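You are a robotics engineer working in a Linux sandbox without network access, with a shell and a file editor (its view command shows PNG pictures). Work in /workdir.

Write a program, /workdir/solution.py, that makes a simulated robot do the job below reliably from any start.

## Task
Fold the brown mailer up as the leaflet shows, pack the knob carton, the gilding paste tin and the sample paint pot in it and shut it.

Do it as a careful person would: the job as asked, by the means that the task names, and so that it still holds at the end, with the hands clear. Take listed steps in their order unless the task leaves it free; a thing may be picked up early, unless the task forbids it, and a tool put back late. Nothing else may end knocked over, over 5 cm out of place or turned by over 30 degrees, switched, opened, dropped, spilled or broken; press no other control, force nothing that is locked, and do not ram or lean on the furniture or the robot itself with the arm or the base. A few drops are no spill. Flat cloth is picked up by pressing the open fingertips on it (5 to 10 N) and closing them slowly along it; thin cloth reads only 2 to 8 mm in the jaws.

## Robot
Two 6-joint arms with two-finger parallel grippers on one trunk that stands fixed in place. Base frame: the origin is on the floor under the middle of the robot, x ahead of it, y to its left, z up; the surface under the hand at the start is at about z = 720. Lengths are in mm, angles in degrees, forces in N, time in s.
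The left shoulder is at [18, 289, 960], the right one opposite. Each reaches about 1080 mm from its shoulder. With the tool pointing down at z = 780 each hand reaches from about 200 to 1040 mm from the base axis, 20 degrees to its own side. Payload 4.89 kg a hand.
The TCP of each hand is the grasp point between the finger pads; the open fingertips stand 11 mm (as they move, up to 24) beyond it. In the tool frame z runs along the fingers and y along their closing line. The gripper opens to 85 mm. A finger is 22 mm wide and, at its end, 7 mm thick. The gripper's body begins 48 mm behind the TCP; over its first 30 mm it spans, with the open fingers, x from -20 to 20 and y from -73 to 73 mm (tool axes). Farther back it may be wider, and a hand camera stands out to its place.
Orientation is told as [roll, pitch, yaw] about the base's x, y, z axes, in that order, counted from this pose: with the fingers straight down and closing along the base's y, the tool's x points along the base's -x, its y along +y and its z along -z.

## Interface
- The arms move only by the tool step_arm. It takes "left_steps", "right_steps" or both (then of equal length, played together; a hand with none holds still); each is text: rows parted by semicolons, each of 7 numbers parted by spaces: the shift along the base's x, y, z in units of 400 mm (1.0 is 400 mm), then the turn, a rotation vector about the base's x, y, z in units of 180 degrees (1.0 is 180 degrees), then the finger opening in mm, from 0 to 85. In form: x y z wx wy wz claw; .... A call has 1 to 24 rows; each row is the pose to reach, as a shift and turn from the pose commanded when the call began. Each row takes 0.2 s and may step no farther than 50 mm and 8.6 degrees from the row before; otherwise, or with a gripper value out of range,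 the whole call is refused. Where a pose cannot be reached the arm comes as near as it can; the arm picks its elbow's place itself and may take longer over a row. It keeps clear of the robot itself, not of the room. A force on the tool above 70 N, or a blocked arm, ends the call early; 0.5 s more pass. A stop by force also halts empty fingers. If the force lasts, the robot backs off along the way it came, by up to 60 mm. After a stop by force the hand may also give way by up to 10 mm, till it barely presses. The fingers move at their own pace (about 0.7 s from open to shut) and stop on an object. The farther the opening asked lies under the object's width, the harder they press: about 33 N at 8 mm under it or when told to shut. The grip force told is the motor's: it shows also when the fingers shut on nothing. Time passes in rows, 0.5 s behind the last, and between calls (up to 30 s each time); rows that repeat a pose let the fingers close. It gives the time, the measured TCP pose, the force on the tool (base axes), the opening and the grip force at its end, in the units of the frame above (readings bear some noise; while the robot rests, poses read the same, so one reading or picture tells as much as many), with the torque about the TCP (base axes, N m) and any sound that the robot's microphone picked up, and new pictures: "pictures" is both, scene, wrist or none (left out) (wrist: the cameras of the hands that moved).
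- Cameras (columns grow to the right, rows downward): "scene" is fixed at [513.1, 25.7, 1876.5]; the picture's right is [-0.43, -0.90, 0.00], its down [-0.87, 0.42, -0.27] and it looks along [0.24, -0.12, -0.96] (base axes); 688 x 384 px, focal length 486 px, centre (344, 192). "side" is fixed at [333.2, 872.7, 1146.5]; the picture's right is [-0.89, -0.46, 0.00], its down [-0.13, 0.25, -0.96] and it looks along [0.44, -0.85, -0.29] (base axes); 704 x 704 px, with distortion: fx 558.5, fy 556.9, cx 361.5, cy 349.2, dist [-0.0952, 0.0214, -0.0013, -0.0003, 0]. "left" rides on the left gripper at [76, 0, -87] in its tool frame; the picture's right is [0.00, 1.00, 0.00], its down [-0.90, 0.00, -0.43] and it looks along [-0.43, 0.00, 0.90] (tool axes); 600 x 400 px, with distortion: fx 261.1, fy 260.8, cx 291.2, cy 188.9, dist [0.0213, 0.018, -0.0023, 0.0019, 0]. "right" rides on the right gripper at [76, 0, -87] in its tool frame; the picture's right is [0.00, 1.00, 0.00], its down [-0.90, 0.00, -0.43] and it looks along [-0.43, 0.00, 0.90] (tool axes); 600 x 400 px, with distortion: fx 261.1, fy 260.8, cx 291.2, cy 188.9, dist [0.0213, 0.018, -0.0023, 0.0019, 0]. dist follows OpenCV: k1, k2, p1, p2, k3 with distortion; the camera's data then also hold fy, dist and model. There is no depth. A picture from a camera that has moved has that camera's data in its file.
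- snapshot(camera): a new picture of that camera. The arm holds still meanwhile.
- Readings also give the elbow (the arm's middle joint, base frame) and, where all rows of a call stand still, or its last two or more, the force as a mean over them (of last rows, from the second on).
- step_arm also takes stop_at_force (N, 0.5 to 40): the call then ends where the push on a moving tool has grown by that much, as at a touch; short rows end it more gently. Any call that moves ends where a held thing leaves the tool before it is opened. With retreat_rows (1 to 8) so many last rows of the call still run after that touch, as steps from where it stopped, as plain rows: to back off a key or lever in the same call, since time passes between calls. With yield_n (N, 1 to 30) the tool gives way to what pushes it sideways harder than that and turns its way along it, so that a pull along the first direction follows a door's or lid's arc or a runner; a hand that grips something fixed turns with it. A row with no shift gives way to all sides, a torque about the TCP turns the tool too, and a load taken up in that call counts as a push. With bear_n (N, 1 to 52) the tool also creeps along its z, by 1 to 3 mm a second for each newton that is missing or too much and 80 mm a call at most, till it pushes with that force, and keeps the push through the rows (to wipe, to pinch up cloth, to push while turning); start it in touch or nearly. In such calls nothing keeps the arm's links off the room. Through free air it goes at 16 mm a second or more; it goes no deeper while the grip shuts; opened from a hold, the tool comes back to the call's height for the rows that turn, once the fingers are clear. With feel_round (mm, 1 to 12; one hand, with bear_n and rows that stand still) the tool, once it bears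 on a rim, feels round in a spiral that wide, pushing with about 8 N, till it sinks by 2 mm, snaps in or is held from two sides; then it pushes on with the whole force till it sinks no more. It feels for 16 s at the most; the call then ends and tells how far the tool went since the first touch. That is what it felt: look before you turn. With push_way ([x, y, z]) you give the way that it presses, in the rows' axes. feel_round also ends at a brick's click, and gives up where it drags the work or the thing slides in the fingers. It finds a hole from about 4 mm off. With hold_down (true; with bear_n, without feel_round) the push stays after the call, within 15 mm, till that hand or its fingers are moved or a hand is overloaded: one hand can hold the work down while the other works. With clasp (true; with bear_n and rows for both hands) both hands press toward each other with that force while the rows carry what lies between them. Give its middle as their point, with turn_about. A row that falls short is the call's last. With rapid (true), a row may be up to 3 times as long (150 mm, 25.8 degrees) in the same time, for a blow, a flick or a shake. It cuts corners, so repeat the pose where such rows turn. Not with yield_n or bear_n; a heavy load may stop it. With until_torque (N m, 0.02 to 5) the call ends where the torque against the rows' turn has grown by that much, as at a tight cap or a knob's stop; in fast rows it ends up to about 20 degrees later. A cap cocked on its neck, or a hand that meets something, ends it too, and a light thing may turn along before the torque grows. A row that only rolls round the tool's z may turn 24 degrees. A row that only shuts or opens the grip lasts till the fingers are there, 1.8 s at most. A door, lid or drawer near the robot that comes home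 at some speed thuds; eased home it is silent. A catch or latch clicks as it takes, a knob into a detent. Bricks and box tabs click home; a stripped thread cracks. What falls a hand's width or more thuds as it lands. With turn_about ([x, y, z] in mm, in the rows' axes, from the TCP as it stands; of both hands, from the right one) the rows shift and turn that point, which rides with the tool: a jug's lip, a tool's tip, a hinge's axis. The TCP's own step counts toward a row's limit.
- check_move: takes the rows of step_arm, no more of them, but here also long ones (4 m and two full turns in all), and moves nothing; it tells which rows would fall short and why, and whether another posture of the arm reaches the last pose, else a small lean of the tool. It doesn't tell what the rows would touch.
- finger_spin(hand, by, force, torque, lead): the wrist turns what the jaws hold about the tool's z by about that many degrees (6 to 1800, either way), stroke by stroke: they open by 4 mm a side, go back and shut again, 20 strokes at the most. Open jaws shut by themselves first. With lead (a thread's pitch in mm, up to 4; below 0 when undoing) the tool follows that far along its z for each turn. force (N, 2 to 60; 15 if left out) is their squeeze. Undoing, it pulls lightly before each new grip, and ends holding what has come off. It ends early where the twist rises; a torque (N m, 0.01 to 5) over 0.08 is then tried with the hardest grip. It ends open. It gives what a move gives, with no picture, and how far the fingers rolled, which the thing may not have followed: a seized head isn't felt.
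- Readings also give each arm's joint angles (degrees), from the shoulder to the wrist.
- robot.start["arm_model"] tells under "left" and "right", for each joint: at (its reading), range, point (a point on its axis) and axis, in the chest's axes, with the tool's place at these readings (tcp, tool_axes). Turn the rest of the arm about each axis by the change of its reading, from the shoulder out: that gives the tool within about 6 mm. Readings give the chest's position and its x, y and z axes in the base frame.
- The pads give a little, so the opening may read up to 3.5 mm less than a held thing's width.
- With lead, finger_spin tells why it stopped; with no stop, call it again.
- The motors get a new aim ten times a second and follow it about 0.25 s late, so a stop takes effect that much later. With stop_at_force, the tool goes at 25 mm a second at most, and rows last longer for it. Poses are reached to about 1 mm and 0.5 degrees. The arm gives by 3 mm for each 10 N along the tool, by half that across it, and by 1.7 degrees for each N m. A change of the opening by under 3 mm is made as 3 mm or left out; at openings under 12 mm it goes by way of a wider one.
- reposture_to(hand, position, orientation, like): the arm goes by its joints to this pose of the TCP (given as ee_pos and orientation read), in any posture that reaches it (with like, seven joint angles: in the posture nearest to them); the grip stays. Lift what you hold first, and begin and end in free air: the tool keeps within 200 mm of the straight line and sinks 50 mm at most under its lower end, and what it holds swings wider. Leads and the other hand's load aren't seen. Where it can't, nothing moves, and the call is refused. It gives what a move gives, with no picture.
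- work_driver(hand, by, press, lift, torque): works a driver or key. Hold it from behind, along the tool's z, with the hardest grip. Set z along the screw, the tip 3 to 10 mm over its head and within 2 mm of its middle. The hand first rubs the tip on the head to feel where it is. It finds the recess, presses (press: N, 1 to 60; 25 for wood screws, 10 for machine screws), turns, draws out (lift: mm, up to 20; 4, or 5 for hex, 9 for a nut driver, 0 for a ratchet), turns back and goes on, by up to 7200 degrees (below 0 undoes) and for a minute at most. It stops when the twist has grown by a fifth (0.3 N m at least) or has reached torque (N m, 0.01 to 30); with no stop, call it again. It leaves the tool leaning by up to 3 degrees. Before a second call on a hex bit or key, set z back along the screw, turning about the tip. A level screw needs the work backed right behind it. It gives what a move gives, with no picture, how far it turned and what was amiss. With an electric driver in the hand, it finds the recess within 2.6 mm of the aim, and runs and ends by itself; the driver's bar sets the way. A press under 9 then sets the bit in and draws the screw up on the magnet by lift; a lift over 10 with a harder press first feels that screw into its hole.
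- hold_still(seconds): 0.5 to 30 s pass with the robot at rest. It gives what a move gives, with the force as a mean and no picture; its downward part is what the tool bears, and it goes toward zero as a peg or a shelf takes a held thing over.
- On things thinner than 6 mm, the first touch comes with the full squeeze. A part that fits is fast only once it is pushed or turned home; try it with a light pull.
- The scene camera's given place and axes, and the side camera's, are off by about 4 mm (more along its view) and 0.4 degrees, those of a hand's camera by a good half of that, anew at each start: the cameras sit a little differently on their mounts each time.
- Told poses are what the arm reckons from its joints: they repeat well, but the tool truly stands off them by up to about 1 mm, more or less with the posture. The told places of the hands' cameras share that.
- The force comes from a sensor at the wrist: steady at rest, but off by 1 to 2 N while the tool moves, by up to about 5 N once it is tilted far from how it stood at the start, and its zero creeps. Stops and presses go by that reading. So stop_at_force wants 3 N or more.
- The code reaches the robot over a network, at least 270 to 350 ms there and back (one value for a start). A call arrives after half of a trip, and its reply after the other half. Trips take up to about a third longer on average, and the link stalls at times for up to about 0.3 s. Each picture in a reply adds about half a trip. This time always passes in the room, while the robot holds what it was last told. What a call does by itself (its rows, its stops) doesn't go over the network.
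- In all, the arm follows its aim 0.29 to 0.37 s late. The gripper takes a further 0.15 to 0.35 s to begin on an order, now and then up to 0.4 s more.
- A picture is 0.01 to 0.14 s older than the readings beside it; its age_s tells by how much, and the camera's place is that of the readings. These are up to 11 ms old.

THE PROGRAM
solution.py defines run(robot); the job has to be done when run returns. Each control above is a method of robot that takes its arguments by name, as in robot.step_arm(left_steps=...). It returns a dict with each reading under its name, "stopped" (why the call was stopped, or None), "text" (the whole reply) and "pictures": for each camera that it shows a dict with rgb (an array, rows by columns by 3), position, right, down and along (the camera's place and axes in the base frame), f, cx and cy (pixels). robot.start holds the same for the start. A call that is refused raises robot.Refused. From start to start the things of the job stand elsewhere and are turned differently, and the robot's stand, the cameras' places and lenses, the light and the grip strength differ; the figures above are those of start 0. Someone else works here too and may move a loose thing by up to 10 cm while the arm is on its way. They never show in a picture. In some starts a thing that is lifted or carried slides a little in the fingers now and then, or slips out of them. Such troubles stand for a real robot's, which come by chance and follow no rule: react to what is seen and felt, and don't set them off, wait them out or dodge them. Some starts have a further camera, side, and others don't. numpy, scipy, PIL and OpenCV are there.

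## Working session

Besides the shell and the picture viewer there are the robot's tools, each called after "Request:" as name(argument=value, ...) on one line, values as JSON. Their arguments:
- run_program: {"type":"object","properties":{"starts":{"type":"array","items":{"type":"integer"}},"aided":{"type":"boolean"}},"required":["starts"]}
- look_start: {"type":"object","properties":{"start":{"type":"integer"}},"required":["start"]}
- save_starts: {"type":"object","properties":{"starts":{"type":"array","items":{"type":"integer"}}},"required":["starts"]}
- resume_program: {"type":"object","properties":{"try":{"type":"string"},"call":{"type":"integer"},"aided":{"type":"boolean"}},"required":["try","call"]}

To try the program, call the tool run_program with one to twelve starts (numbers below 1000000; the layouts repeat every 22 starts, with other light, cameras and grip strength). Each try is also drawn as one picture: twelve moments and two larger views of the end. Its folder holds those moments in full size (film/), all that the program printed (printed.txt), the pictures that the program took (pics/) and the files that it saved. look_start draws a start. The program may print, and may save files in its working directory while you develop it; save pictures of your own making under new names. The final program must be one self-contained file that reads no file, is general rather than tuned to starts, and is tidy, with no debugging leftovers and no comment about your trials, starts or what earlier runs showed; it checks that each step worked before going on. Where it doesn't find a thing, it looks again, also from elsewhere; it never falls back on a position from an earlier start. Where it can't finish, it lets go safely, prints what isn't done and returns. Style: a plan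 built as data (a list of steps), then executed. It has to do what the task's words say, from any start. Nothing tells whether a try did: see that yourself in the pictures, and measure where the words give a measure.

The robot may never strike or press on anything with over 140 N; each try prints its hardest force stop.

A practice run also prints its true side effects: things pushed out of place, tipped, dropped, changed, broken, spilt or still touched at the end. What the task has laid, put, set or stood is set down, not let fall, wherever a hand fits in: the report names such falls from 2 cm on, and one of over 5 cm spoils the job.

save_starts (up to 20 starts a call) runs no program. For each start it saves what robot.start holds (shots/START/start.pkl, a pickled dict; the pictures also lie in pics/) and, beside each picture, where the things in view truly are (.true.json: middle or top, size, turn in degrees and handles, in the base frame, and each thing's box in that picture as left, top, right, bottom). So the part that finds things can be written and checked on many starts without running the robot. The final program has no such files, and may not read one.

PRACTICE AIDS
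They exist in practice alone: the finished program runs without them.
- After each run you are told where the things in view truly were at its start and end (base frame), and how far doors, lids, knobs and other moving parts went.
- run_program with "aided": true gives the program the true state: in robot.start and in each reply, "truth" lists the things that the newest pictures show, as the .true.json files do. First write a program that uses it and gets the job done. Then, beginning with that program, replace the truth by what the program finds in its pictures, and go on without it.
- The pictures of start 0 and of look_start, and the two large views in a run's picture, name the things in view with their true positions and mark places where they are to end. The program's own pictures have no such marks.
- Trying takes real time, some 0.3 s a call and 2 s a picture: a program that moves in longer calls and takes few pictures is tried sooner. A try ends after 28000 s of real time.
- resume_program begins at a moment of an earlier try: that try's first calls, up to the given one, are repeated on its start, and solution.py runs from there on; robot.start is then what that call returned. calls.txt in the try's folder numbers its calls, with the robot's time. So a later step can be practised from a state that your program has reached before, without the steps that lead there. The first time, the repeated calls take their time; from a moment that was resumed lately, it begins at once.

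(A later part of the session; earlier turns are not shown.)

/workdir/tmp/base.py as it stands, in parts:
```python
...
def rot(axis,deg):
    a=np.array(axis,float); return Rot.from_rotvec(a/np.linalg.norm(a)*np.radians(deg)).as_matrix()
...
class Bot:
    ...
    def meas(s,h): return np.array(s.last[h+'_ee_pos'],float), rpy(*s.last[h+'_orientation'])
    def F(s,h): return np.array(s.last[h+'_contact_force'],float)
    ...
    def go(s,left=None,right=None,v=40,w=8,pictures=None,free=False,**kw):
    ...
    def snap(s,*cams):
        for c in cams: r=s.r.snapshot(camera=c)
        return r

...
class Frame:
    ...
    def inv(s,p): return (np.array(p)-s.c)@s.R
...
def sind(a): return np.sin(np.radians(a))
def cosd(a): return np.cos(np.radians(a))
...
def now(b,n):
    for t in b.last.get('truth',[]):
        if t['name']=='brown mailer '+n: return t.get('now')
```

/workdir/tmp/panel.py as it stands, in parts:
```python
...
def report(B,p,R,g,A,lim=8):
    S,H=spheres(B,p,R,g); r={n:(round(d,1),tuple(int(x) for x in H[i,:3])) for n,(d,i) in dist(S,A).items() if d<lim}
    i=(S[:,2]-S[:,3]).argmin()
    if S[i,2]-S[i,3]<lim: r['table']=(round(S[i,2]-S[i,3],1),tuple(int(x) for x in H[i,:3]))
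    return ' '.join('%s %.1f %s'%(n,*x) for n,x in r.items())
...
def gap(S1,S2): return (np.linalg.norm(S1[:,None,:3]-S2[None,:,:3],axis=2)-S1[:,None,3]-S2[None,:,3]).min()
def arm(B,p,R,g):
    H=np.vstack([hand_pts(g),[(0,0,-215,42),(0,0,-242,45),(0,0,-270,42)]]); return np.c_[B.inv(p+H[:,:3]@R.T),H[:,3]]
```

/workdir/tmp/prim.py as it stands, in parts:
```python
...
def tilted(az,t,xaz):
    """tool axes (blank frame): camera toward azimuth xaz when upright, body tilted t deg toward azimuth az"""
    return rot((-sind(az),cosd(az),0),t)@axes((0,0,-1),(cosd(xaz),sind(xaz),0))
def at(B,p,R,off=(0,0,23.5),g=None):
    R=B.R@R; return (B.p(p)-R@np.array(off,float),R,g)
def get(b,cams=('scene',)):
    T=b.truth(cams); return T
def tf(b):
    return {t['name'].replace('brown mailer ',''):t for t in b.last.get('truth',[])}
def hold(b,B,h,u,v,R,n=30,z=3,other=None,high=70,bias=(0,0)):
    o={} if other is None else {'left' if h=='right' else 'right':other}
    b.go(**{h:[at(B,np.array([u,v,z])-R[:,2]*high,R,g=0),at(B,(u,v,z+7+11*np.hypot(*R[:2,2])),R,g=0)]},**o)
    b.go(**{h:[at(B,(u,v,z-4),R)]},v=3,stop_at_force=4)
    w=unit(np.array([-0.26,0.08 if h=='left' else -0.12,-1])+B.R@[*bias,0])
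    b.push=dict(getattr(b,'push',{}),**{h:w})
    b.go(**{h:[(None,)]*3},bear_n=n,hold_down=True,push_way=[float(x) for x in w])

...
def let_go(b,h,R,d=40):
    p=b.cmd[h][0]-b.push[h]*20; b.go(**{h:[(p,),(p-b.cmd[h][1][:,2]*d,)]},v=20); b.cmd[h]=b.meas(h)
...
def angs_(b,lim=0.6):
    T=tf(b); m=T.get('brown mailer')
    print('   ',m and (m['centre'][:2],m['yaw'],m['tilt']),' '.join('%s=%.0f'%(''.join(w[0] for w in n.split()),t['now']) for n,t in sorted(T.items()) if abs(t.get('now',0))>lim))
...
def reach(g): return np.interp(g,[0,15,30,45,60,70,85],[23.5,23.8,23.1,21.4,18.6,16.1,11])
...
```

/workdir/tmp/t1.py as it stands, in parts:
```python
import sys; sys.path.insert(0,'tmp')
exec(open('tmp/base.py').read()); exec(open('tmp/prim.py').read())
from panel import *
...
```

Request:
resume_program(try="042_start0", call=170, aided=true)

```text
start 0: the program ran to its end; ended at 451 s after 30 calls; force stops 0; side effects: none; picture: runs/045_start0/film.png
truly, at the start (base frame, mm): brown mailer middle [739.0, -103.0, 721.0], turned -107.0 degrees; knob carton middle [803.0, -414.0, 743.0], turned 97.0 degrees; brown mailer inside top [743.0, -104.0, 723.0], turned -107.0 degrees; gilding paste tin middle [719.0, -425.0, 739.0], turned 97.0 degrees; sample paint pot middle [635.0, -436.0, 745.0], turned 97.0 degrees; brown mailer left front ear middle [693.0, 32.0, 721.0], turned to -0.0 degrees (shut 90.0, open 0.0); brown mailer left wall top middle [785.0, 45.0, 721.0], turned to 0.0 degrees (shut 90.0, open 0.0); brown mailer left inner wall middle [795.0, 75.0, 721.0], turned to 0.0 degrees (shut 90.0, open 0.0); brown mailer left outer wall middle [776.0, 14.0, 721.0], turned to -0.0 degrees (shut 90.0, open 0.0); brown mailer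 front wall middle [658.0, -78.0, 721.0], turned to 0.0 degrees (shut 90.0, open 0.0); brown mailer right inner wall middle [683.0, -281.0, 721.0], turned to 0.0 degrees (shut 90.0, open 0.0); brown mailer left back ear middle [854.0, -19.0, 721.0], turned to 0.0 degrees (shut 90.0, open 0.0); order board middle [719.0, -425.0, 724.0], turned 97.0 degrees; brown mailer right wall top middle [692.0, -251.0, 721.0], turned to 0.0 degrees (shut 90.0, open 0.0); brown mailer right front ear middle [624.0, -187.0, 721.0], turned to -0.0 degrees (shut 90.0, open 0.0); brown mailer right outer wall middle [702.0, -220.0, 721.0], turned to -0.0 degrees (shut 90.0, open 0.0)
truly, at the end (base frame, mm): brown mailer middle [541.0, 3.0, 721.0], turned -90.0 degrees; knob carton middle [537.0, 37.0, 737.0], turned 90.0 degrees; brown mailer inside top [545.0, 3.0, 723.0], turned -90.0 degrees; gilding paste tin middle [566.0, -9.0, 733.0], turned 98.0 degrees; sample paint pot middle [526.0, -38.0, 740.0], turned 98.0 degrees; brown mailer left lid wing middle [601.0, 106.0, 835.0], turned to -1.2 degrees (shut 90.0, open 0.0); brown mailer right lid wing middle [600.0, -101.0, 835.0], turned to -0.4 degrees (shut 90.0, open 0.0); brown mailer left wall top middle [542.0, 93.0, 780.0], turned to 90.3 degrees (shut 90.0, open 0.0); brown mailer right wall top middle [541.0, -88.0, 779.0], turned to 93.3 degrees (shut 90.0, open 0.0); brown mailer left outer wall middle [542.0, 96.0, 751.0], turned to 89.5 degrees (shut 90.0, open 0.0); brown mailer tuck flap middle [603.0, 2.0, 915.0], turned to 0.0 degrees (shut 90.0, open 0.0); brown mailer left inner wall middle [542.0, 89.0, 751.0], turned to 89.0 degrees (shut 90.0, open 0.0); brown mailer left front ear middle [510.0, 93.0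, 750.0], turned to 89.5 degrees (shut 90.0, open 0.0); brown mailer left back ear middle [574.0, 93.0, 750.0], turned to 89.5 degrees (shut 90.0, open 0.0); brown mailer right outer wall middle [541.0, -91.0, 751.0], turned to 89.5 degrees (shut 90.0, open 0.0); brown mailer right inner wall middle [541.0, -84.0, 751.0], turned to 86.0 degrees (shut 90.0, open 0.0)
truly, parts that move: brown mailer left front ear turns from 90 (shut) to 0 (open) degrees: -0 at the start, -0 to 89.5 on the way, 89.5 at the end; brown mailer left wall top turns from 90 (shut) to 0 (open) degrees: 0 at the start, 0 to 90.3 on the way, 90.3 at the end; brown mailer left inner wall turns from 90 (shut) to 0 (open) degrees: 0 at the start, 0 to 89 on the way, 89 at the end; brown mailer left outer wall turns from 90 (shut) to 0 (open) degrees: -0 at the start, -0 to 89.5 on the way, 89.5 at the end; brown mailer front wall turns from 90 (shut) to 0 (open) degrees: 0 at the start, 0 to 89.2 on the way, 89.2 at the end; brown mailer right inner wall turns from 90 (shut) to 0 (open) degrees: 0 at the start, 0 to 86 on the way, 86 at the end; brown mailer left back ear turns from 90 (shut) to 0 (open) degrees: 0 at the start, 0 to 89.5 on the way, 89.5 at the end; brown mailer right wall top turns from 90 (shut) to 0 (open) degrees: 0 at the start, 0 to 93.3 on the way, 93.3 at the end
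TRUTH ([541.0, 3.0, 721.0], -90.0, 0) {'lbe': 89.5, 'lfe': 89.5, 'liw': 89.0, 'llw': -1.2, 'low': 89.5, 'lwt': 90.3, 'riw': 86.0, 'rlw': -0.4, 'row': 89.5, 'rwt': 93.3, 'tf': 0.0}
gilding paste tin 42.3 18.0 [-0.4 -1.1 -0.3]
42.3 [-0.2 -0.6 -0.8] None
[ 0.8434766  -0.34457696  0.24810384]
knob carton 33.2 15.3 [ 0.2 -0.6 -0.4]
33.2 [-0.3 -0.6 -0.2] None
[ 0.75998463 -0.23287978  0.22603612]
sample paint pot 39.6 18.2 [ 0.   0.4 -0.1]
39.6 [-0.6 -0.5  0.1] None
[-0.03903563  0.73406936 -0.33294364]
TRUTH ([541.0, 3.0, 721.0], -90.0, 0) {'bw': 89.2, 'fw': 89.2, 'liw': 89.0, 'llw': -1.2, 'lwt': 90.3, 'l': -0.8, 'riw': 86.0, 'rlw': -0.4, 'row': 89.5, 'rwt': 93.3, 'tf': 0.0}
TRUTH ([541.0, 3.0, 721.0], -90.0, 0) {'lfe': 89.5, 'liw': 89.0, 'llw': -1.2, 'low': 89.5, 'lwt': 90.3, 'rbe': 89.5, 'riw': 86.0, 'rlw': -0.4, 'row': 89.5, 'rwt': 93.3, 'tf': 0.0}
```

```bash
cd /workdir; tail -4 runs/045_start0/calls.txt; ls runs/045_start0/pics | tail; tail -3 runs/045_start0/log.txt
```

```text
197 446.4 s step_arm
198 446.8 s snapshot
199 450.1 s step_arm
200 450.5 s snapshot
220_right.json
220_right.png
229_right.json
229_right.png
239_right.json
239_right.png
247_right.json
247_right.png
250_scene.json
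250_scene.png
t443.2/76 r [510.8, -207.0, 846.0] [0.2, -10.2, -0.2] err [-0.7 -0.1  0.4] F [-0.1, -0.3, -1.2] w 47.6 0.0  
t446.4/79 r [540.8, 1.6, 904.2] [-0.3, 0.0, -0.4] err [-0.2 -1.4  0.7] F [-0.4, 0.0, -1.3] w 40.5 0.0  
t450.1/83 r [540.5, -196.3, 942.4] [0.0, -0.1, -0.4] err [ 0.2  0.7 -1.1] F [-0.2, 0.7, -0.4] w 0.0 22.9  
```

View /workdir/runs/045_start0/film.png

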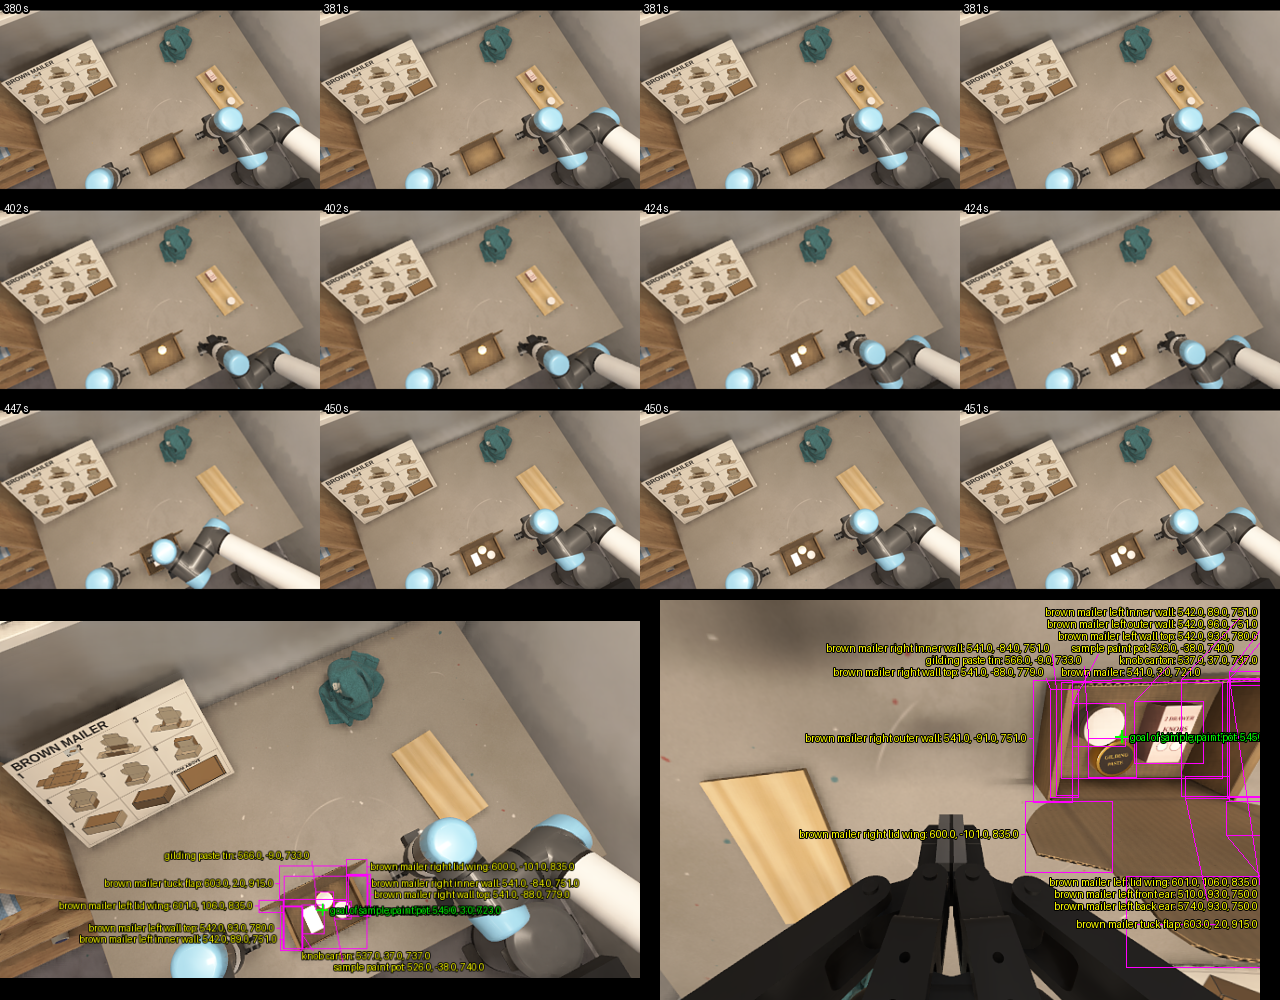

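```bash
cd /workdir; cat >> tmp/prim.py <<'E'
def lidp(u,r,d,phi=0): return np.array([u,57.5-r*sind(phi)-d*cosd(phi),59.7+r*cosd(phi)-d*sind(phi)])
def wing_pose(B,s,uo,d,g,phi=0,r=56,t=55,ask=None):
    az=0 if s>0 else 180; R=rot((1,0,0),phi)@tilted(az,t,az)
    return at(B,lidp(s*(81.7+uo),r,d-g/2,phi),R,(0,0,reach(g)),g if ask is None else ask)
WING=[(36,-30,45),(34,-5,45),(29,10,45),(19,21,45),(8,27,45),(-2,29,45),(-14,28,45),(-24,21,40),(-31,12,30),(-33,8,14)]
def top_pose(B,s,up,g,u=-25,t=15):
    az=0 if s>0 else 180; R=tilted(az,t,az)
    return at(B,lidp(s*u,112+up,-2),R,(0,0,23.5),g)
E
cat > tmp/p8.py <<'E'
def run(robot):
    b=Bot(robot); b.grip={'left':0,'right':0}
    B=Frame((541,3),-90.2)
    b.go(right=[(b.cmd['right'][0]+[0,0,50],),top_pose(B,1,75,45),top_pose(B,1,0,45)],left=[wing_pose(B,-1,90,-30,45,r=110),wing_pose(B,-1,*WING[0])],free=True)
    b.go(right=[(None,None,0)]); print(b.last['right_gripper_width'],b.F('right'),end=''); angs_(b)
    F0=b.F('left')
    for w in WING[1:]:
        p=wing_pose(B,-1,*w); b.go(left=[p,p],v=10); print(w,np.round((b.F('left')-F0)@B.R),b.last['left_gripper_width'],now(b,'left lid wing'),now(b,'lid'),tf(b).get('brown mailer',{}).get('yaw'))
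    p=wing_pose(B,-1,-33,4.5,6,ask=0); b.go(left=[p]*5); print(np.round((b.F('left')-F0)@B.R),b.last['left_gripper_width'],b.last['left_grasp_force'],now(b,'left lid wing'))
    b.snap('left','scene'); angs_(b)
    b.go(left=[wing_pose(B,-1,-33,15,30)]*4); angs_(b)
    b.go(left=[wing_pose(B,-1,-20,28,50),wing_pose(B,-1,40,28,50)],v=15); angs_(b)
    b.hold(5); b.snap('scene'); angs_(b)
E
cat tmp/base.py tmp/prim.py tmp/p8.py > solution.py
cat > tmp/g4.py <<'E'
import sys; sys.path.insert(0,'tmp')
exec(open('tmp/base.py').read()+open('tmp/prim.py').read())
from panel import *
B=Frame((541,3),-90.2)
A={k:90 for k in 'fw bw rfe rbe lfe lbe row low rwt lwt riw liw'.split()}
T=top_pose(B,1,0,3); print(report(B,*T,A))
for w in WING:
    p=wing_pose(B,-1,*w); print(w,report(B,*p,A),round(gap(arm(B,*p),arm(B,*T))))
E
python tmp/g4.py
```

```text
l -1.0 (7, 5, 21) tf -3.0 (7, 5, -9)
(36, -30, 45)  94
(34, -5, 45) llw -3.5 (-5, -31, 5) 90
(29, 10, 45) llw 7.5 (7, -26, 3) 87
(19, 21, 45)  80
(8, 27, 45)  71
(-2, 29, 45)  64
(-14, 28, 45)  57
(-24, 21, 40)  52
(-31, 12, 30) llw 5.8 (13, -16, -58) 46
(-33, 8, 14) l 5.5 (-7, 10, 11) llw 5.7 (7, 10, -9) 42
```

Request:
resume_program(try="045_start0", call=200, aided=true)

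```text
start 0: the program ran to its end; ended at 482 s after 18 calls; force stops 0; side effects: order box flap is still touched; order paint was dropped, not set down; sample paint pot was let fall 6 cm into its place; picture: runs/046_start0/film.png
truly, at the start (base frame, mm): brown mailer middle [739.0, -103.0, 721.0], turned -107.0 degrees; knob carton middle [803.0, -414.0, 743.0], turned 97.0 degrees; brown mailer inside top [743.0, -104.0, 723.0], turned -107.0 degrees; gilding paste tin middle [719.0, -425.0, 739.0], turned 97.0 degrees; sample paint pot middle [635.0, -436.0, 745.0], turned 97.0 degrees; brown mailer left front ear middle [693.0, 32.0, 721.0], turned to -0.0 degrees (shut 90.0, open 0.0); brown mailer left wall top middle [785.0, 45.0, 721.0], turned to 0.0 degrees (shut 90.0, open 0.0); brown mailer left inner wall middle [795.0, 75.0, 721.0], turned to 0.0 degrees (shut 90.0, open 0.0); brown mailer left outer wall middle [776.0, 14.0, 721.0], turned to -0.0 degrees (shut 90.0, open 0.0); brown mailer front wall middle [658.0, -78.0, 721.0], turned to 0.0 degrees (shut 90.0, open 0.0); brown mailer right inner wall middle [683.0, -281.0, 721.0], turned to 0.0 degrees (shut 90.0, open 0.0); brown mailer left back ear middle [854.0, -19.0, 721.0], turned to 0.0 degrees (shut 90.0, open 0.0); order board middle [719.0, -425.0, 724.0], turned 97.0 degrees; brown mailer right wall top middle [692.0, -251.0, 721.0], turned to 0.0 degrees (shut 90.0, open 0.0); brown mailer right front ear middle [624.0, -187.0, 721.0], turned to -0.0 degrees (shut 90.0, open 0.0); brown mailer right outer wall middle [702.0, -220.0, 721.0], turned to -0.0 degrees (shut 90.0, open 0.0)
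truly, at the end (base frame, mm): brown mailer middle [544.0, 2.0, 722.0], turned -90.0 degrees; knob carton middle [539.0, 37.0, 737.0], turned 90.0 degrees; brown mailer inside top [548.0, 2.0, 723.0], turned -90.0 degrees; gilding paste tin middle [568.0, -9.0, 733.0], turned 98.0 degrees; sample paint pot middle [634.0, -333.0, 736.0], turned -118.0 degrees; brown mailer tuck flap middle [601.0, 2.0, 915.0], turned to 0.4 degrees (shut 90.0, open 0.0); brown mailer left lid wing middle [580.0, 81.0, 835.0], turned to 100.1 degrees (shut 90.0, open 0.0); brown mailer lid middle [601.0, 2.0, 834.0], turned to 0.0 degrees (shut 90.0, open 0.0); brown mailer left wall top middle [544.0, 93.0, 780.0], turned to 90.3 degrees (shut 90.0, open 0.0); brown mailer left outer wall middle [544.0, 96.0, 751.0], turned to 89.5 degrees (shut 90.0, open 0.0); brown mailer left inner wall middle [544.0, 89.0, 751.0], turned to 89.0 degrees (shut 90.0, open 0.0); brown mailer right lid wing middle [601.0, -101.0, 835.0], turned to -0.4 degrees (shut 90.0, open 0.0); brown mailer back wall middle [601.0, 2.0, 751.0], turned to 89.8 degrees (shut 90.0, open 0.0); brown mailer right wall top middle [544.0, -88.0, 779.0], turned to 93.3 degrees (shut 90.0, open 0.0); brown mailer right back ear middle [575.0, -88.0, 749.0], turned to 89.5 degrees (shut 90.0, open 0.0); brown mailer front wall middle [487.0, 3.0, 750.0], turned to 89.4 degrees (shut 90.0, open 0.0)
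truly, parts that move: brown mailer left front ear turns from 90 (shut) to 0 (open) degrees: -0 at the start, -0 to 89.5 on the way, 89.5 at the end; brown mailer left wall top turns from 90 (shut) to 0 (open) degrees: 0 at the start, 0 to 90.3 on the way, 90.3 at the end; brown mailer left inner wall turns from 90 (shut) to 0 (open) degrees: 0 at the start, 0 to 89 on the way, 89 at the end; brown mailer left outer wall turns from 90 (shut) to 0 (open) degrees: -0 at the start, -0 to 89.5 on the way, 89.5 at the end; brown mailer front wall turns from 90 (shut) to 0 (open) degrees: 0 at the start, 0 to 89.4 on the way, 89.4 at the end; brown mailer right inner wall turns from 90 (shut) to 0 (open) degrees: 0 at the start, 0 to 86 on the way, 86 at the end; brown mailer left back ear turns from 90 (shut) to 0 (open) degrees: 0 at the start, 0 to 89.5 on the way, 89.5 at the end; brown mailer right wall top turns from 90 (shut) to 0 (open) degrees: 0 at the start, 0 to 93.3 on the way, 93.3 at the end
2.7 [-1.2  1.4 -0.7]    ([542.0, 3.0], -90.0, 0) bw=89 lbe=90 lfe=90 liw=89 llw=-1 low=90 lwt=90 rwt=93 tf=1
(34, -5, 45) [0. 2. 1.] 44.9 13.6 -0.4 -90.0
(29, 10, 45) [-1.  3.  1.] 45.2 32.6 -1.3 -89.0
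(19, 21, 45) [-3.  1.  1.] 45.6 55.3 -1.4 -90.0
(8, 27, 45) [-2.  1.  1.] 45.6 80.2 -1.4 -90.0
(-2, 29, 45) [-2.  0.  1.] 46.1 102.5 -1.4 -90.0
(-14, 28, 45) [-1. -1.  1.] 45.2 123.9 -1.1 -90.0
(-24, 21, 40) [-1. -1. -0.] 40.5 142.8 -0.1 -90.0
(-31, 12, 30) [-1. -1. -0.] 30.8 160.1 0.4 -90.0
(-33, 8, 14) [ 0. -1.  0.] 13.9 166.2 1.1 -90.0
[ 0. -0. -1.] 8.0 33.2 172.0
    ([543.0, 2.0], -90.0, 0) bw=90 fw=89 lbe=90 lfe=90 liw=89 llw=172 low=90 lwt=90
    ([544.0, 2.0], -90.0, 0) bw=90 fw=89 lbe=90 lfe=90 liw=89 llw=157 low=90 lwt=90 tf=1
    ([544.0, 2.0], -90.0, 0) bw=90 lbe=90 lfe=90 liw=89 llw=100 low=90 lwt=90 rwt=93
    ([544.0, 2.0], -90.0, 0) bw=90 lbe=90 lfe=90 liw=89 llw=100 low=90 lwt=90 rwt=93
```

```bash
cd /workdir; cat runs/046_start0/calls.txt | sed -n '168,222p' | tr '\n' ';' | cut -c1-2500; echo; cat runs/045_start0/calls.txt | sed -n '168,222p' | tr '\n' ';'; echo; head -5 runs/046_start0/log.txt; ls runs/046_start0 runs/046_start0/pics | tail -30; sed -n 17,27p runs/045_start0/log.txt
```

```text
168 378.1 s step_arm;169 380.4 s step_arm;170 380.7 s snapshot;171 381.4 s snapshot;172 385.1 s step_arm;173 385.6 s snapshot;174 388.1 s step_arm;175 389.8 s step_arm;176 395.6 s step_arm;177 397.5 s step_arm;178 399.2 s step_arm;179 401.8 s step_arm;180 404.9 s step_arm;181 405.4 s snapshot;182 408.0 s step_arm;183 410.3 s step_arm;184 416.1 s step_arm;185 418.0 s step_arm;186 419.8 s step_arm;187 421.5 s step_arm;188 424.3 s step_arm;189 426.7 s step_arm;190 427.2 s snapshot;191 429.8 s step_arm;192 431.8 s step_arm;193 434.1 s step_arm;194 435.9 s step_arm;195 437.6 s step_arm;196 440.1 s step_arm;197 442.5 s step_arm;198 442.8 s snapshot;199 445.2 s step_arm;200 445.6 s snapshot;201 450.4 s step_arm;202 452.5 s step_arm;203 454.3 s step_arm;204 456.1 s step_arm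;205 457.7 s step_arm;206 459.4 s step_arm;207 461.1 s step_arm;208 462.8 s step_arm;209 464.5 s step_arm;210 466.0 s step_arm;211 468.1 s step_arm;212 470.5 s step_arm;213 470.9 s snapshot;214 471.5 s snapshot;215 473.5 s step_arm;216 475.5 s step_arm;217 481.5 s hold_still;218 481.9 s snapshot;

168 378.1 s step_arm;169 380.4 s step_arm;170 380.7 s snapshot;171 381.4 s snapshot;172 385.1 s step_arm;173 385.6 s snapshot;174 388.1 s step_arm;175 389.8 s step_arm;176 395.6 s step_arm;177 397.5 s step_arm;178 399.2 s step_arm;179 401.8 s step_arm;180 404.9 s step_arm;181 405.4 s snapshot;182 408.0 s step_arm;183 410.3 s step_arm;184 416.1 s step_arm;185 418.0 s step_arm;186 419.8 s step_arm;187 421.5 s step_arm;188 424.3 s step_arm;189 426.7 s step_arm;190 427.2 s snapshot;191 429.8 s step_arm;192 431.8 s step_arm;193 437.2 s step_arm;194 439.1 s step_arm;195 440.8 s step_arm;196 443.2 s step_arm;197 446.4 s step_arm;198 446.8 s snapshot;199 450.1 s step_arm;200 450.5 s snapshot;
t450.4/78 l [651.4, 137.7, 848.1] [-0.2, -55.0, -90.3] err [-0.1 -0.1  0.1] F [-0.7, -1.5, -1.6] w 45.2 0.1  
t450.4/78 r [600.5, 21.4, 914.8] [-0.1, -15.0, 89.8] err [-0.1 -0.3  0.4] F [-0.8, 0.9, -0.5] w 44.9 0.1  
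t452.5/81 r [600.5, 21.2, 914.8] [-0.1, -15.0, 89.7] err [-0.1 -0.5  0.4] F [-1.2, 1.4, -0.7] w 2.7 27.5  
t454.3/85 l [627.1, 136.0, 848.2] [-0.3, -55.0, -90.1] err [0.6 0.1 0.2] F [1.8, -1.7, -0.8] w 44.9 0.1  
t456.1/89 l [611.7, 131.6, 848.0] [-0.3, -55.0, -90.1] err [0.3 0.6 0. ] F [2.2, -0.5, -0.4] w 45.2 0.0  
runs/046_start0:
calls.txt
film
film.png
log.txt
pics
printed.txt
solution.py

runs/046_start0/pics:
250_scene.json
250_scene.png
264_left.json
264_left.png
265_scene.json
265_scene.png
269_scene.json
269_scene.png
t429.8/59 r [631.0, -435.8, 772.2] [0.0, -10.1, -0.2] err [-0.2  0.2  0.6] F [-0.1, 0.5, -0.1] w 60.4 0.2  
t431.8/61 r [630.8, -435.9, 771.6] [0.1, -10.1, -0.2] err [-0.4  0.1 -0. ] F [0.0, 0.4, -0.1] w 39.6 18.2  
t437.2/68 r [521.9, -38.6, 773.5] [0.0, -10.1, -0.2] err [-0.1  0.3 -0.1] F [-0.6, -0.5, 0.1] w 39.6 18.0  
t439.1/71 r [522.0, -38.2, 765.3] [0.0, -10.2, -0.2] err [-0.   0.7  3.7] F [0.2, 0.1, 0.4] w 39.6 18.4 stopped in row 4 (right hand): the force on the tool changed 
t440.8/73 r [522.0, -38.2, 765.3] [0.0, -10.2, -0.2] err [0. 0. 0.] F [-0.2, 0.2, -0.4] w 47.6 0.1  
t443.2/76 r [510.8, -207.0, 846.0] [0.2, -10.2, -0.2] err [-0.7 -0.1  0.4] F [-0.1, -0.3, -1.2] w 47.6 0.0  
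t446.4/79 r [540.8, 1.6, 904.2] [-0.3, 0.0, -0.4] err [-0.2 -1.4  0.7] F [-0.4, 0.0, -1.3] w 40.5 0.0  
t450.1/83 r [540.5, -196.3, 942.4] [0.0, -0.1, -0.4] err [ 0.2  0.7 -1.1] F [-0.2, 0.7, -0.4] w 0.0 22.9  
```

View /workdir/runs/046_start0/film.png

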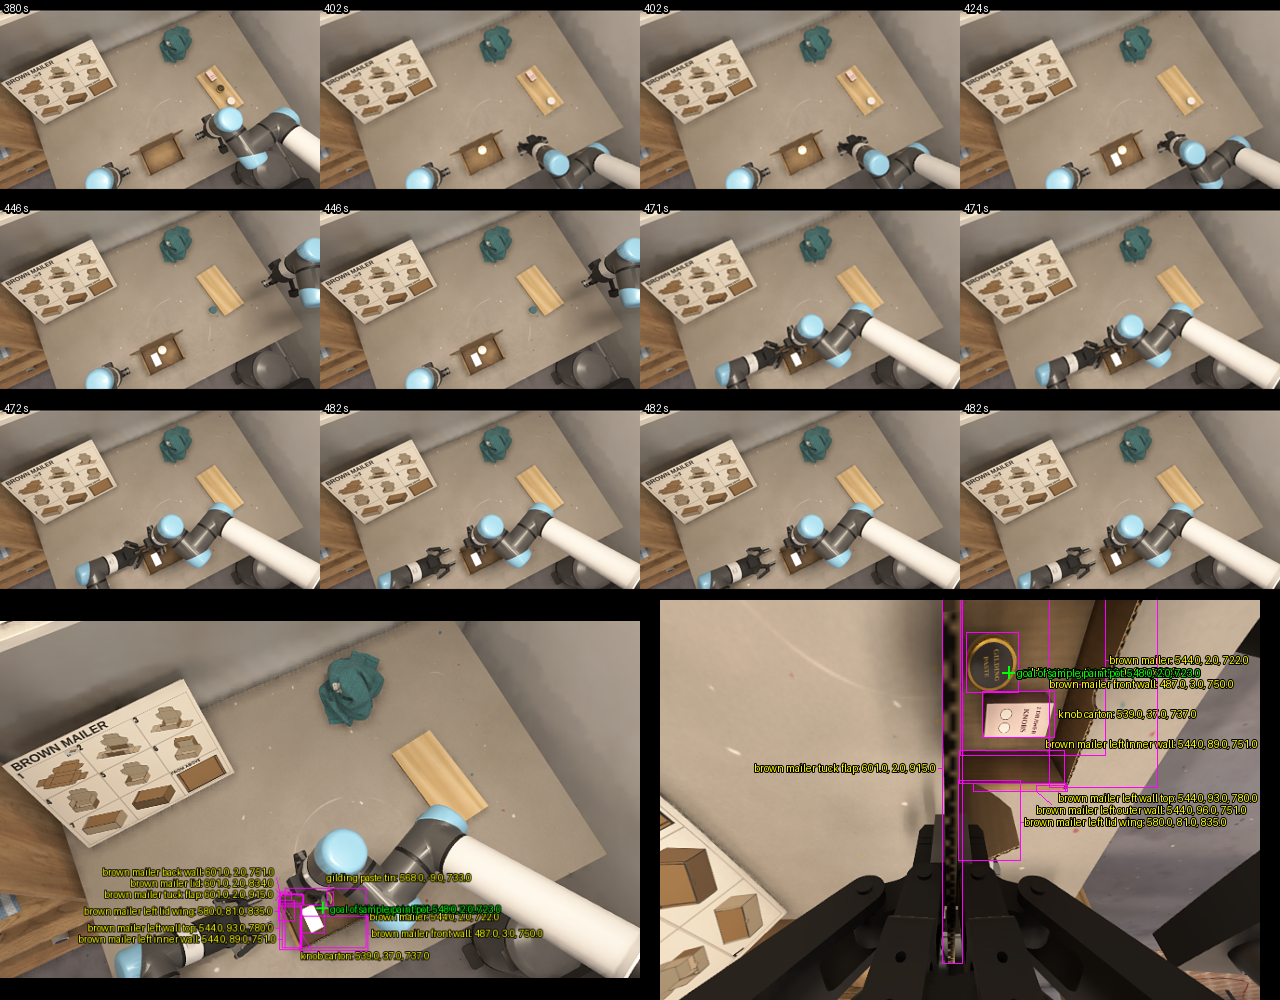

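```bash
cd /workdir; cat >> tmp/prim.py <<'E'
def corner(B,phi,a,d,g,rho=0,u=-20):
    return at(B,lidp(u,109.7+a,d,phi),rot((1,0,0),phi-rho)@tilted(0,0,0),(0,g/2,reach(g)),g)
def on_lid(B,phi,r,g,lam,u=-20):
    return at(B,lidp(u,r,-1.5,phi),rot((1,0,0),lam)@tilted(0,0,0),(0,-g/2,reach(g)),g)
TUCK=[(36,-28,40),(34,-5,40),(29,10,40),(19,21,40),(8,27,40),(-2,29,40),(-11,28,40)]
E
cat > tmp/p8.py <<'E'
def show(b,B,h,F0,tag):
    m=tf(b).get('brown mailer',{})
    print(tag,np.round((b.F(h)-F0)@B.R),b.last[h+'_gripper_width'],*[now(b,n) for n in('left lid wing','right lid wing','lid','tuck flap')],m.get('centre',[0,0])[:2],m.get('yaw'),b.last.get('heard') or '')
def run(robot):
    b=Bot(robot); b.grip={'left':50,'right':0}
    B=Frame((543,2.5),-90.2)
    b.go(left=[wing_pose(B,-1,*w) for w in WING[5:]]+[wing_pose(B,-1,-33,4.5,6,ask=0)]*4,v=12)
    b.go(right=[(None,None,45)]); b.go(right=[top_pose(B,1,75,45),wing_pose(B,1,60,-30,45,r=170),wing_pose(B,1,*WING[0])],free=True)
    F0=b.F('right')
    for W in (WING[1:3],WING[3:6],WING[6:]):
        b.go(right=[wing_pose(B,1,*w) for w in W]+[(None,)],v=10); show(b,B,'right',F0,W[-1])
    b.go(right=[wing_pose(B,1,-20,28,50),wing_pose(B,1,40,28,50)],v=15); show(b,B,'right',F0,'off')
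    b.go(right=[wing_pose(B,1,60,-10,40,r=190),corner(B,0,75,-28,40,u=20),corner(B,0,*TUCK[0])],free=True); F0=b.F('right')
    for W in (TUCK[1:3],TUCK[3:5],TUCK[5:]):
        b.go(right=[corner(B,0,*w) for w in W]+[(None,)],v=10); show(b,B,'right',F0,W[-1])
    b.go(right=[corner(B,0,-11,28,31)]*3); show(b,B,'right',F0,'grip')
    b.go(left=[wing_pose(B,-1,-33,15,30)]*4); b.go(left=[wing_pose(B,-1,-20,28,50),wing_pose(B,-1,40,28,50)],v=15); show(b,B,'right',F0,'left off')
    b.snap('scene')
E
cat tmp/base.py tmp/prim.py tmp/p8.py > solution.py
cat > tmp/g4.py <<'E'
import sys; sys.path.insert(0,'tmp')
exec(open('tmp/base.py').read()+open('tmp/prim.py').read())
from panel import *
B=Frame((541,3),-90.2)
A={k:90 for k in 'fw bw rfe rbe lfe lbe row low rwt lwt riw liw'.split()}
A.update(llw=172,rlw=97)
T=wing_pose(B,-1,-33,4.5,6); print(report(B,*T,dict(A,tf=118)))
for w in TUCK:
    p=corner(B,0,*w); print(w,report(B,*p,A),round(gap(arm(B,*p),arm(B,*T))))
A.update(llw=97,tf=113)
H=at(B,(-99.3,0,59),tilted(180,25,180),g=0)
for phi in (0,20,40,55,64,69):
    A['l']=phi; p=corner(B,phi,-11,28,29.5/cosd(phi/2),phi/2); print(phi,report(B,*p,A),'|',report(B,*H,A),round(gap(arm(B,*p),arm(B,*H))))
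for phi,r,g,lam,t in ((72,82,44,20,101),(80,85,44,0,96),(88,85,44,-8,90)):
    A.update(l=phi,tf=t); p=on_lid(B,phi,r,g,lam); print(phi,report(B,*p,A),'|',report(B,*H,A),round(gap(arm(B,*p),arm(B,*H))))
E
python tmp/g4.py
```

```text
l 1.0 (-7, 6, 21) tf 1.8 (-8, -28, -26) llw -3.0 (-7, -6, 21)
(36, -28, 40)  67
(34, -5, 40) tf -3.5 (5, 28, 12) 64
(29, 10, 40) tf 7.5 (7, 23, 19) 60
(19, 21, 40)  54
(8, 27, 40)  48
(-2, 29, 40)  41
(-11, 28, 40) tf 7.8 (13, -22, -40) 34
0 l 1.0 (-7, -18, 15) tf -1.0 (-7, 18, 20) | low 1.2 (-7, -3, 21) lwt -0.3 (-7, -3, 21) liw 3.6 (-7, -3, 21) 50
20 l 1.3 (-7, -18, 20) tf -1.0 (-7, 18, 20) | low 1.2 (-7, -3, 21) lwt -0.3 (-7, -3, 21) liw 3.6 (-7, -3, 21) 40
40 l 1.4 (-7, -19, 20) tf -1.0 (0, 19, 20) | low 1.2 (-7, -3, 21) lwt -0.3 (-7, -3, 21) liw 3.6 (-7, -3, 21) 38
55 l 1.2 (-7, -20, 20) tf -1.0 (7, 20, 20) | low 1.2 (-7, -3, 21) lwt -0.3 (-7, -3, 21) liw 3.6 (-7, -3, 21) 46
64 l 1.1 (-7, -20, 20) tf -1.0 (7, 20, 20) | low 1.2 (-7, -3, 21) lwt -0.3 (-7, -3, 21) liw 3.6 (-7, -3, 21) 55
69 l 1.0 (-7, -21, 20) tf -1.0 (7, 21, 20) | low 1.2 (-7, -3, 21) lwt -0.3 (-7, -3, 21) liw 3.6 (-7, -3, 21) 59
72 l 0.9 (-7, -25, 19) | low 1.2 (-7, -3, 21) lwt -0.3 (-7, -3, 21) liw 3.6 (-7, -3, 21) 51
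80 l -0.3 (-7, -25, 19) | low 1.2 (-7, -3, 21) lwt -0.3 (-7, -3, 21) liw 3.6 (-7, -3, 21) llw 7.3 (-7, 3, 21) 17
88 l -1.4 (-7, -25, 19) | low 1.2 (-7, -3, 21) lwt -0.3 (-7, -3, 21) liw 3.6 (-7, -3, 21) llw 7.1 (-7, -3, 21) 4
```

```bash
cd /workdir; sed -i 's/rho=0,u=-20/rho=0,u=-5/; s/g,lam,u=-20/g,lam,u=-5/' tmp/prim.py; cat >> tmp/p8.py <<'E'
    hold(b,B,'left',-99.5,0,tilted(180,30,180),n=28,z=58,high=60); show(b,B,'right',F0,'held'); print(b.F('left'),b.last['left_ee_pos'])
    C=lambda phi:corner(B,phi,-11,28,29.5/cosd(phi/2)+1,phi/2)
    for P in ((10,20,30),(40,50,58),(62,65),(67,69)):
        b.go(right=[C(p) for p in P]+[(None,)],v=10); show(b,B,'right',F0,P[-1])
    for w in ((72,82,44,20),(80,85,44,0),(86,85,44,-8),(89,92,20,-8),(90,100,0,0)):
        b.go(right=[on_lid(B,*w),(None,)],v=10); show(b,B,'right',F0,w)
    b.go(right=[(b.cmd['right'][0]-[0,0,12],)],v=3,stop_at_force=20); show(b,B,'right',F0,'press'); print(B.inv(b.meas('right')[0]))
    b.go(right=[(b.cmd['right'][0]+[0,0,25],),(b.cmd['right'][0]+[0,-60,120],)],v=15); show(b,B,'right',F0,'up')
    let_go(b,'left',None,80); b.hold(5); b.snap('right','scene'); show(b,B,'right',F0,'end')
E
cat tmp/base.py tmp/prim.py tmp/p8.py > solution.py
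```

```text
(no output)
```

Request:
resume_program(try="046_start0", call=218, aided=true)

```text
start 0: the program ran to its end; ended at 556 s after 33 calls; force stops 0; side effects: order paint was dropped, not set down; sample paint pot was let fall 6 cm into its place; picture: runs/047_start0/film.png
truly, at the start (base frame, mm): brown mailer middle [739.0, -103.0, 721.0], turned -107.0 degrees; knob carton middle [803.0, -414.0, 743.0], turned 97.0 degrees; brown mailer inside top [743.0, -104.0, 723.0], turned -107.0 degrees; gilding paste tin middle [719.0, -425.0, 739.0], turned 97.0 degrees; sample paint pot middle [635.0, -436.0, 745.0], turned 97.0 degrees; brown mailer left front ear middle [693.0, 32.0, 721.0], turned to -0.0 degrees (shut 90.0, open 0.0); brown mailer left wall top middle [785.0, 45.0, 721.0], turned to 0.0 degrees (shut 90.0, open 0.0); brown mailer left inner wall middle [795.0, 75.0, 721.0], turned to 0.0 degrees (shut 90.0, open 0.0); brown mailer left outer wall middle [776.0, 14.0, 721.0], turned to -0.0 degrees (shut 90.0, open 0.0); brown mailer front wall middle [658.0, -78.0, 721.0], turned to 0.0 degrees (shut 90.0, open 0.0); brown mailer right inner wall middle [683.0, -281.0, 721.0], turned to 0.0 degrees (shut 90.0, open 0.0); brown mailer left back ear middle [854.0, -19.0, 721.0], turned to 0.0 degrees (shut 90.0, open 0.0); order board middle [719.0, -425.0, 724.0], turned 97.0 degrees; brown mailer right wall top middle [692.0, -251.0, 721.0], turned to 0.0 degrees (shut 90.0, open 0.0); brown mailer right front ear middle [624.0, -187.0, 721.0], turned to -0.0 degrees (shut 90.0, open 0.0); brown mailer right outer wall middle [702.0, -220.0, 721.0], turned to -0.0 degrees (shut 90.0, open 0.0)
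truly, at the end (base frame, mm): brown mailer middle [563.0, -1.0, 721.0], turned -89.0 degrees; knob carton middle [557.0, 34.0, 737.0], turned 91.0 degrees; brown mailer inside top [567.0, -1.0, 723.0], turned -89.0 degrees; gilding paste tin middle [586.0, -11.0, 733.0], turned 99.0 degrees; sample paint pot middle [634.0, -333.0, 736.0], turned -118.0 degrees; brown mailer tuck flap middle [504.0, -2.0, 846.0], turned to 28.9 degrees (shut 90.0, open 0.0); brown mailer left lid wing middle [560.0, 76.0, 795.0], turned to 103.2 degrees (shut 90.0, open 0.0); brown mailer left wall top middle [562.0, 89.0, 780.0], turned to 90.0 degrees (shut 90.0, open 0.0); brown mailer left outer wall middle [562.0, 93.0, 751.0], turned to 89.5 degrees (shut 90.0, open 0.0); brown mailer left inner wall middle [562.0, 86.0, 751.0], turned to 89.3 degrees (shut 90.0, open 0.0); brown mailer lid middle [574.0, -1.0, 812.0], turned to 53.3 degrees (shut 90.0, open 0.0); brown mailer right lid wing middle [562.0, -84.0, 795.0], turned to 87.9 degrees (shut 90.0, open 0.0); brown mailer right wall top middle [565.0, -91.0, 779.0], turned to 93.3 degrees (shut 90.0, open 0.0); brown mailer front wall middle [507.0, -2.0, 750.0], turned to 89.7 degrees (shut 90.0, open 0.0); brown mailer right front ear middle [533.0, -91.0, 749.0], turned to 89.5 degrees (shut 90.0, open 0.0); brown mailer right inner wall middle [565.0, -87.0, 751.0], turned to 86.0 degrees (shut 90.0, open 0.0)
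truly, parts that move: brown mailer left front ear turns from 90 (shut) to 0 (open) degrees: -0 at the start, -0 to -0 on the way, -0 at the end; brown mailer left wall top turns from 90 (shut) to 0 (open) degrees: 0 at the start, 0 to 90.3 on the way, 90 at the end; brown mailer left inner wall turns from 90 (shut) to 0 (open) degrees: 0 at the start, 0 to 89.3 on the way, 89.3 at the end; brown mailer left outer wall turns from 90 (shut) to 0 (open) degrees: -0 at the start, -0 to 90.3 on the way, 89.5 at the end; brown mailer front wall turns from 90 (shut) to 0 (open) degrees: 0 at the start, 0 to 89.7 on the way, 89.7 at the end; brown mailer right inner wall turns from 90 (shut) to 0 (open) degrees: 0 at the start, 0 to 86 on the way, 86 at the end; brown mailer left back ear turns from 90 (shut) to 0 (open) degrees: 0 at the start, 0 to 0 on the way, 0 at the end; brown mailer right wall top turns from 90 (shut) to 0 (open) degrees: 0 at the start, 0 to 93.3 on the way, 93.3 at the end
(29, 10, 45) [2. 3. 0.] 44.9 172.0 34.4 -0.4 -0.1 [544.0, 3.0] -91.0 
(-2, 29, 45) [3. 1. 0.] 45.6 172.0 104.8 -0.5 -0.1 [545.0, 3.0] -90.0 
(-33, 8, 14) [ 2.  1. -0.] 14.8 172.0 164.3 -0.5 -0.1 [546.0, 1.0] -89.0 
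off [-0. -0.  1.] 49.6 172.0 87.2 -0.5 -0.1 [546.0, 0.0] -88.0 
(29, 10, 40) [0. 3. 4.] 40.5 172.0 87.2 1.3 23.5 [547.0, 1.0] -89.0 
(8, 27, 40) [-2.  2.  4.] 43.2 172.0 87.2 1.2 42.2 [547.0, 0.0] -89.0 
(-11, 28, 40) [ 1. -7. 13.] 47.3 172.0 87.2 -0.9 59.7 [547.0, 0.0] -89.0 
grip [1. 5. 5.] 37.2 172.0 87.2 1.2 56.8 [547.0, 0.0] -89.0 
left off [ 0. -1.  6.] 37.2 103.5 87.2 2.1 55.4 [547.0, 0.0] -89.0 
held [ 0. -1.  5.] 34.9 103.5 87.2 3.1 50.8 [547.0, 0.0] -89.0 
[ 0.4  0.4 21.5] [542.7, 115.8, 793.5]
30 [ 3. -3.  7.] 35.5 103.4 87.1 29.6 50.5 [548.0, 0.0] -88.0 
58 [3. 1. 2.] 35.5 103.3 88.4 69.3 31.4 [558.0, 0.0] -89.0 
65 [ 2. -0.  1.] 36.4 103.3 88.6 77.7 31.4 [561.0, 0.0] -89.0 
69 [ 3. -0.  1.] 36.0 103.3 88.7 80.8 31.4 [562.0, 0.0] -89.0 
(72, 82, 44, 20) [1. 0. 0.] 44.4 103.3 88.6 76.5 31.4 [562.0, 0.0] -89.0 
(80, 85, 44, 0) [ 0. -0.  1.] 44.4 103.3 88.6 78.1 29.8 [562.0, 0.0] -89.0 
(86, 85, 44, -8) [-1. -1.  2.] 44.4 103.3 88.7 83.6 29.8 [562.0, 0.0] -89.0 
(89, 92, 20, -8) [-0. -1.  1.] 20.1 103.3 88.8 86.4 29.7 [562.0, 0.0] -89.0 
(90, 100, 0, 0) [ 1. -1.  2.] 0.0 103.2 88.8 86.0 29.6 [563.0, -1.0] -89.0 
press [ 1. -1.  3.] 0.0 103.2 88.8 87.0 28.9 [563.0, -1.0] -89.0 
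[ -5.15126596 -42.61824092  85.8       ]
up [-0. -1. -0.] 0.0 103.2 87.9 53.3 28.9 [563.0, -1.0] -89.0 
end [-1. -1. -0.] 0.0 103.2 87.9 53.3 28.9 [563.0, -1.0] -89.0
```

```bash
cd /workdir; cat runs/047_start0/log.txt | cut -c1-170 | head -24
```

```text
t486.6/138 l [599.1, 70.8, 849.1] [1.0, -54.9, -91.3] err [-0.1  0.4 -0.1] F [-3.0, -1.6, -2.0] w 8.3 33.4  
t488.4/144 r [600.2, 21.6, 915.1] [-0.3, -15.0, 89.9] err [-0.6  0.5  0.2] F [-1.2, 0.6, -1.6] w 44.9 0.0  
t491.6/155 r [652.7, -132.4, 848.5] [0.4, -54.9, 89.5] err [0.2 0.7 0.5] F [-2.4, 2.3, -3.8] w 44.9 0.1  
t493.9/164 r [612.8, -126.3, 847.9] [0.0, -55.1, 89.7] err [ 0.2 -0.3 -0.1] F [0.5, 0.4, -3.5] w 44.9 0.0  
t496.3/173 r [593.1, -95.9, 847.8] [0.1, -55.1, 89.7] err [-0.6 -1.  -0.2] F [-1.7, -0.4, -3.4] w 45.6 0.1  
t498.8/182 r [599.2, -66.0, 849.3] [0.3, -55.1, 89.2] err [-0.1 -0.1 -0. ] F [-1.2, 0.3, -4.3] w 14.8 1.2  
t500.8/190 r [596.7, -136.8, 847.0] [0.3, -55.1, 89.2] err [-0.3 -0.6 -0.4] F [-2.4, 2.8, -3.2] w 49.6 0.1  
t504.5/203 r [648.5, 7.2, 947.0] [-0.2, -0.2, 89.8] err [-0.   0.1 -0.4] F [0.0, 0.1, -0.2] w 39.6 0.1  
t506.8/211 r [610.6, 6.6, 941.5] [-0.2, -0.2, 89.8] err [ 0.1 -0.7  1.1] F [3.2, -0.3, 3.4] w 40.5 0.0  
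t509.6/220 r [593.0, 7.5, 921.3] [-0.2, -0.3, 89.8] err [-0.5  0.2  1.9] F [2.5, 1.6, 4.2] w 43.2 0.0  
t511.6/227 r [590.3, 7.3, 905.8] [-0.2, -0.3, 89.8] err [-2.2 -0.   5.4] F [-7.3, -1.1, 12.8] w 47.3 9.2  
t513.3/234 r [589.5, 7.4, 904.1] [-0.4, -0.2, 89.9] err [1.5 0.1 2.7] F [5.0, -0.8, 5.2] w 37.2 8.0  
t515.2/240 l [601.3, 70.1, 848.8] [-0.1, -54.8, -89.9] err [ 0.6  0.2 -0.1] F [-1.4, -1.9, -2.3] w 29.9 0.5  
t517.3/248 l [597.8, 140.8, 847.3] [-0.1, -54.8, -89.8] err [-0.2  0.  -0.1] F [-0.6, -2.6, -1.7] w 50.0 0.0  
t520.2/259 l [543.3, 113.6, 810.6] [0.1, -30.2, -90.0] err [-0.1 -0.1 -0.3] F [0.0, -0.9, -0.7] w 0.0 23.9  
t522.5/267 l [543.5, 113.6, 796.3] [0.0, -30.2, -89.9] err [ 0.1 -0.1  1.9] F [0.4, -1.0, -0.7] w 0.0 23.0 stopped in row 6 (left hand): the force on the tool changed  
t524.2/273 l [542.7, 115.8, 793.5] [0.6, -31.2, -90.2] err [-0.8  2.2 -2.8] F [0.4, 0.4, 21.5] w 0.0 22.7  
t526.7/283 r [535.7, 7.5, 882.8] [-15.0, -0.1, 90.3] err [-0.5 -0.   5.4] F [-2.7, -2.5, 6.9] w 35.5 2.4  
t529.1/292 r [506.2, 7.6, 840.0] [-29.0, -0.1, 90.2] err [-0.  -0.   3.6] F [0.8, -2.6, 1.7] w 35.5 0.1  
t531.5/300 r [501.7, 7.1, 827.6] [-32.4, -0.2, 90.2] err [-0.7 -0.5  3. ] F [-0.4, -1.8, 1.0] w 36.4 0.7  
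t533.2/305 r [500.2, 7.7, 821.1] [-34.4, 0.1, 90.2] err [-0.7  0.1  3.3] F [-0.4, -2.6, 0.8] w 36.0 0.1  
t534.8/311 r [494.8, 7.7, 822.1] [-20.1, -0.2, 90.2] err [-0.2  0.   2.9] F [0.1, -1.1, 0.1] w 44.4 0.1  
t536.7/317 r [495.2, 7.4, 820.6] [0.0, -0.2, 90.1] err [ 0.1 -0.3  3.1] F [-0.5, 0.1, 0.7] w 44.4 0.3  
t538.1/321 r [497.1, 8.0, 814.3] [7.9, -0.1, 90.1] err [0.1 0.3 2.8] F [-1.2, 1.3, 1.5] w 44.4 0.2  
```

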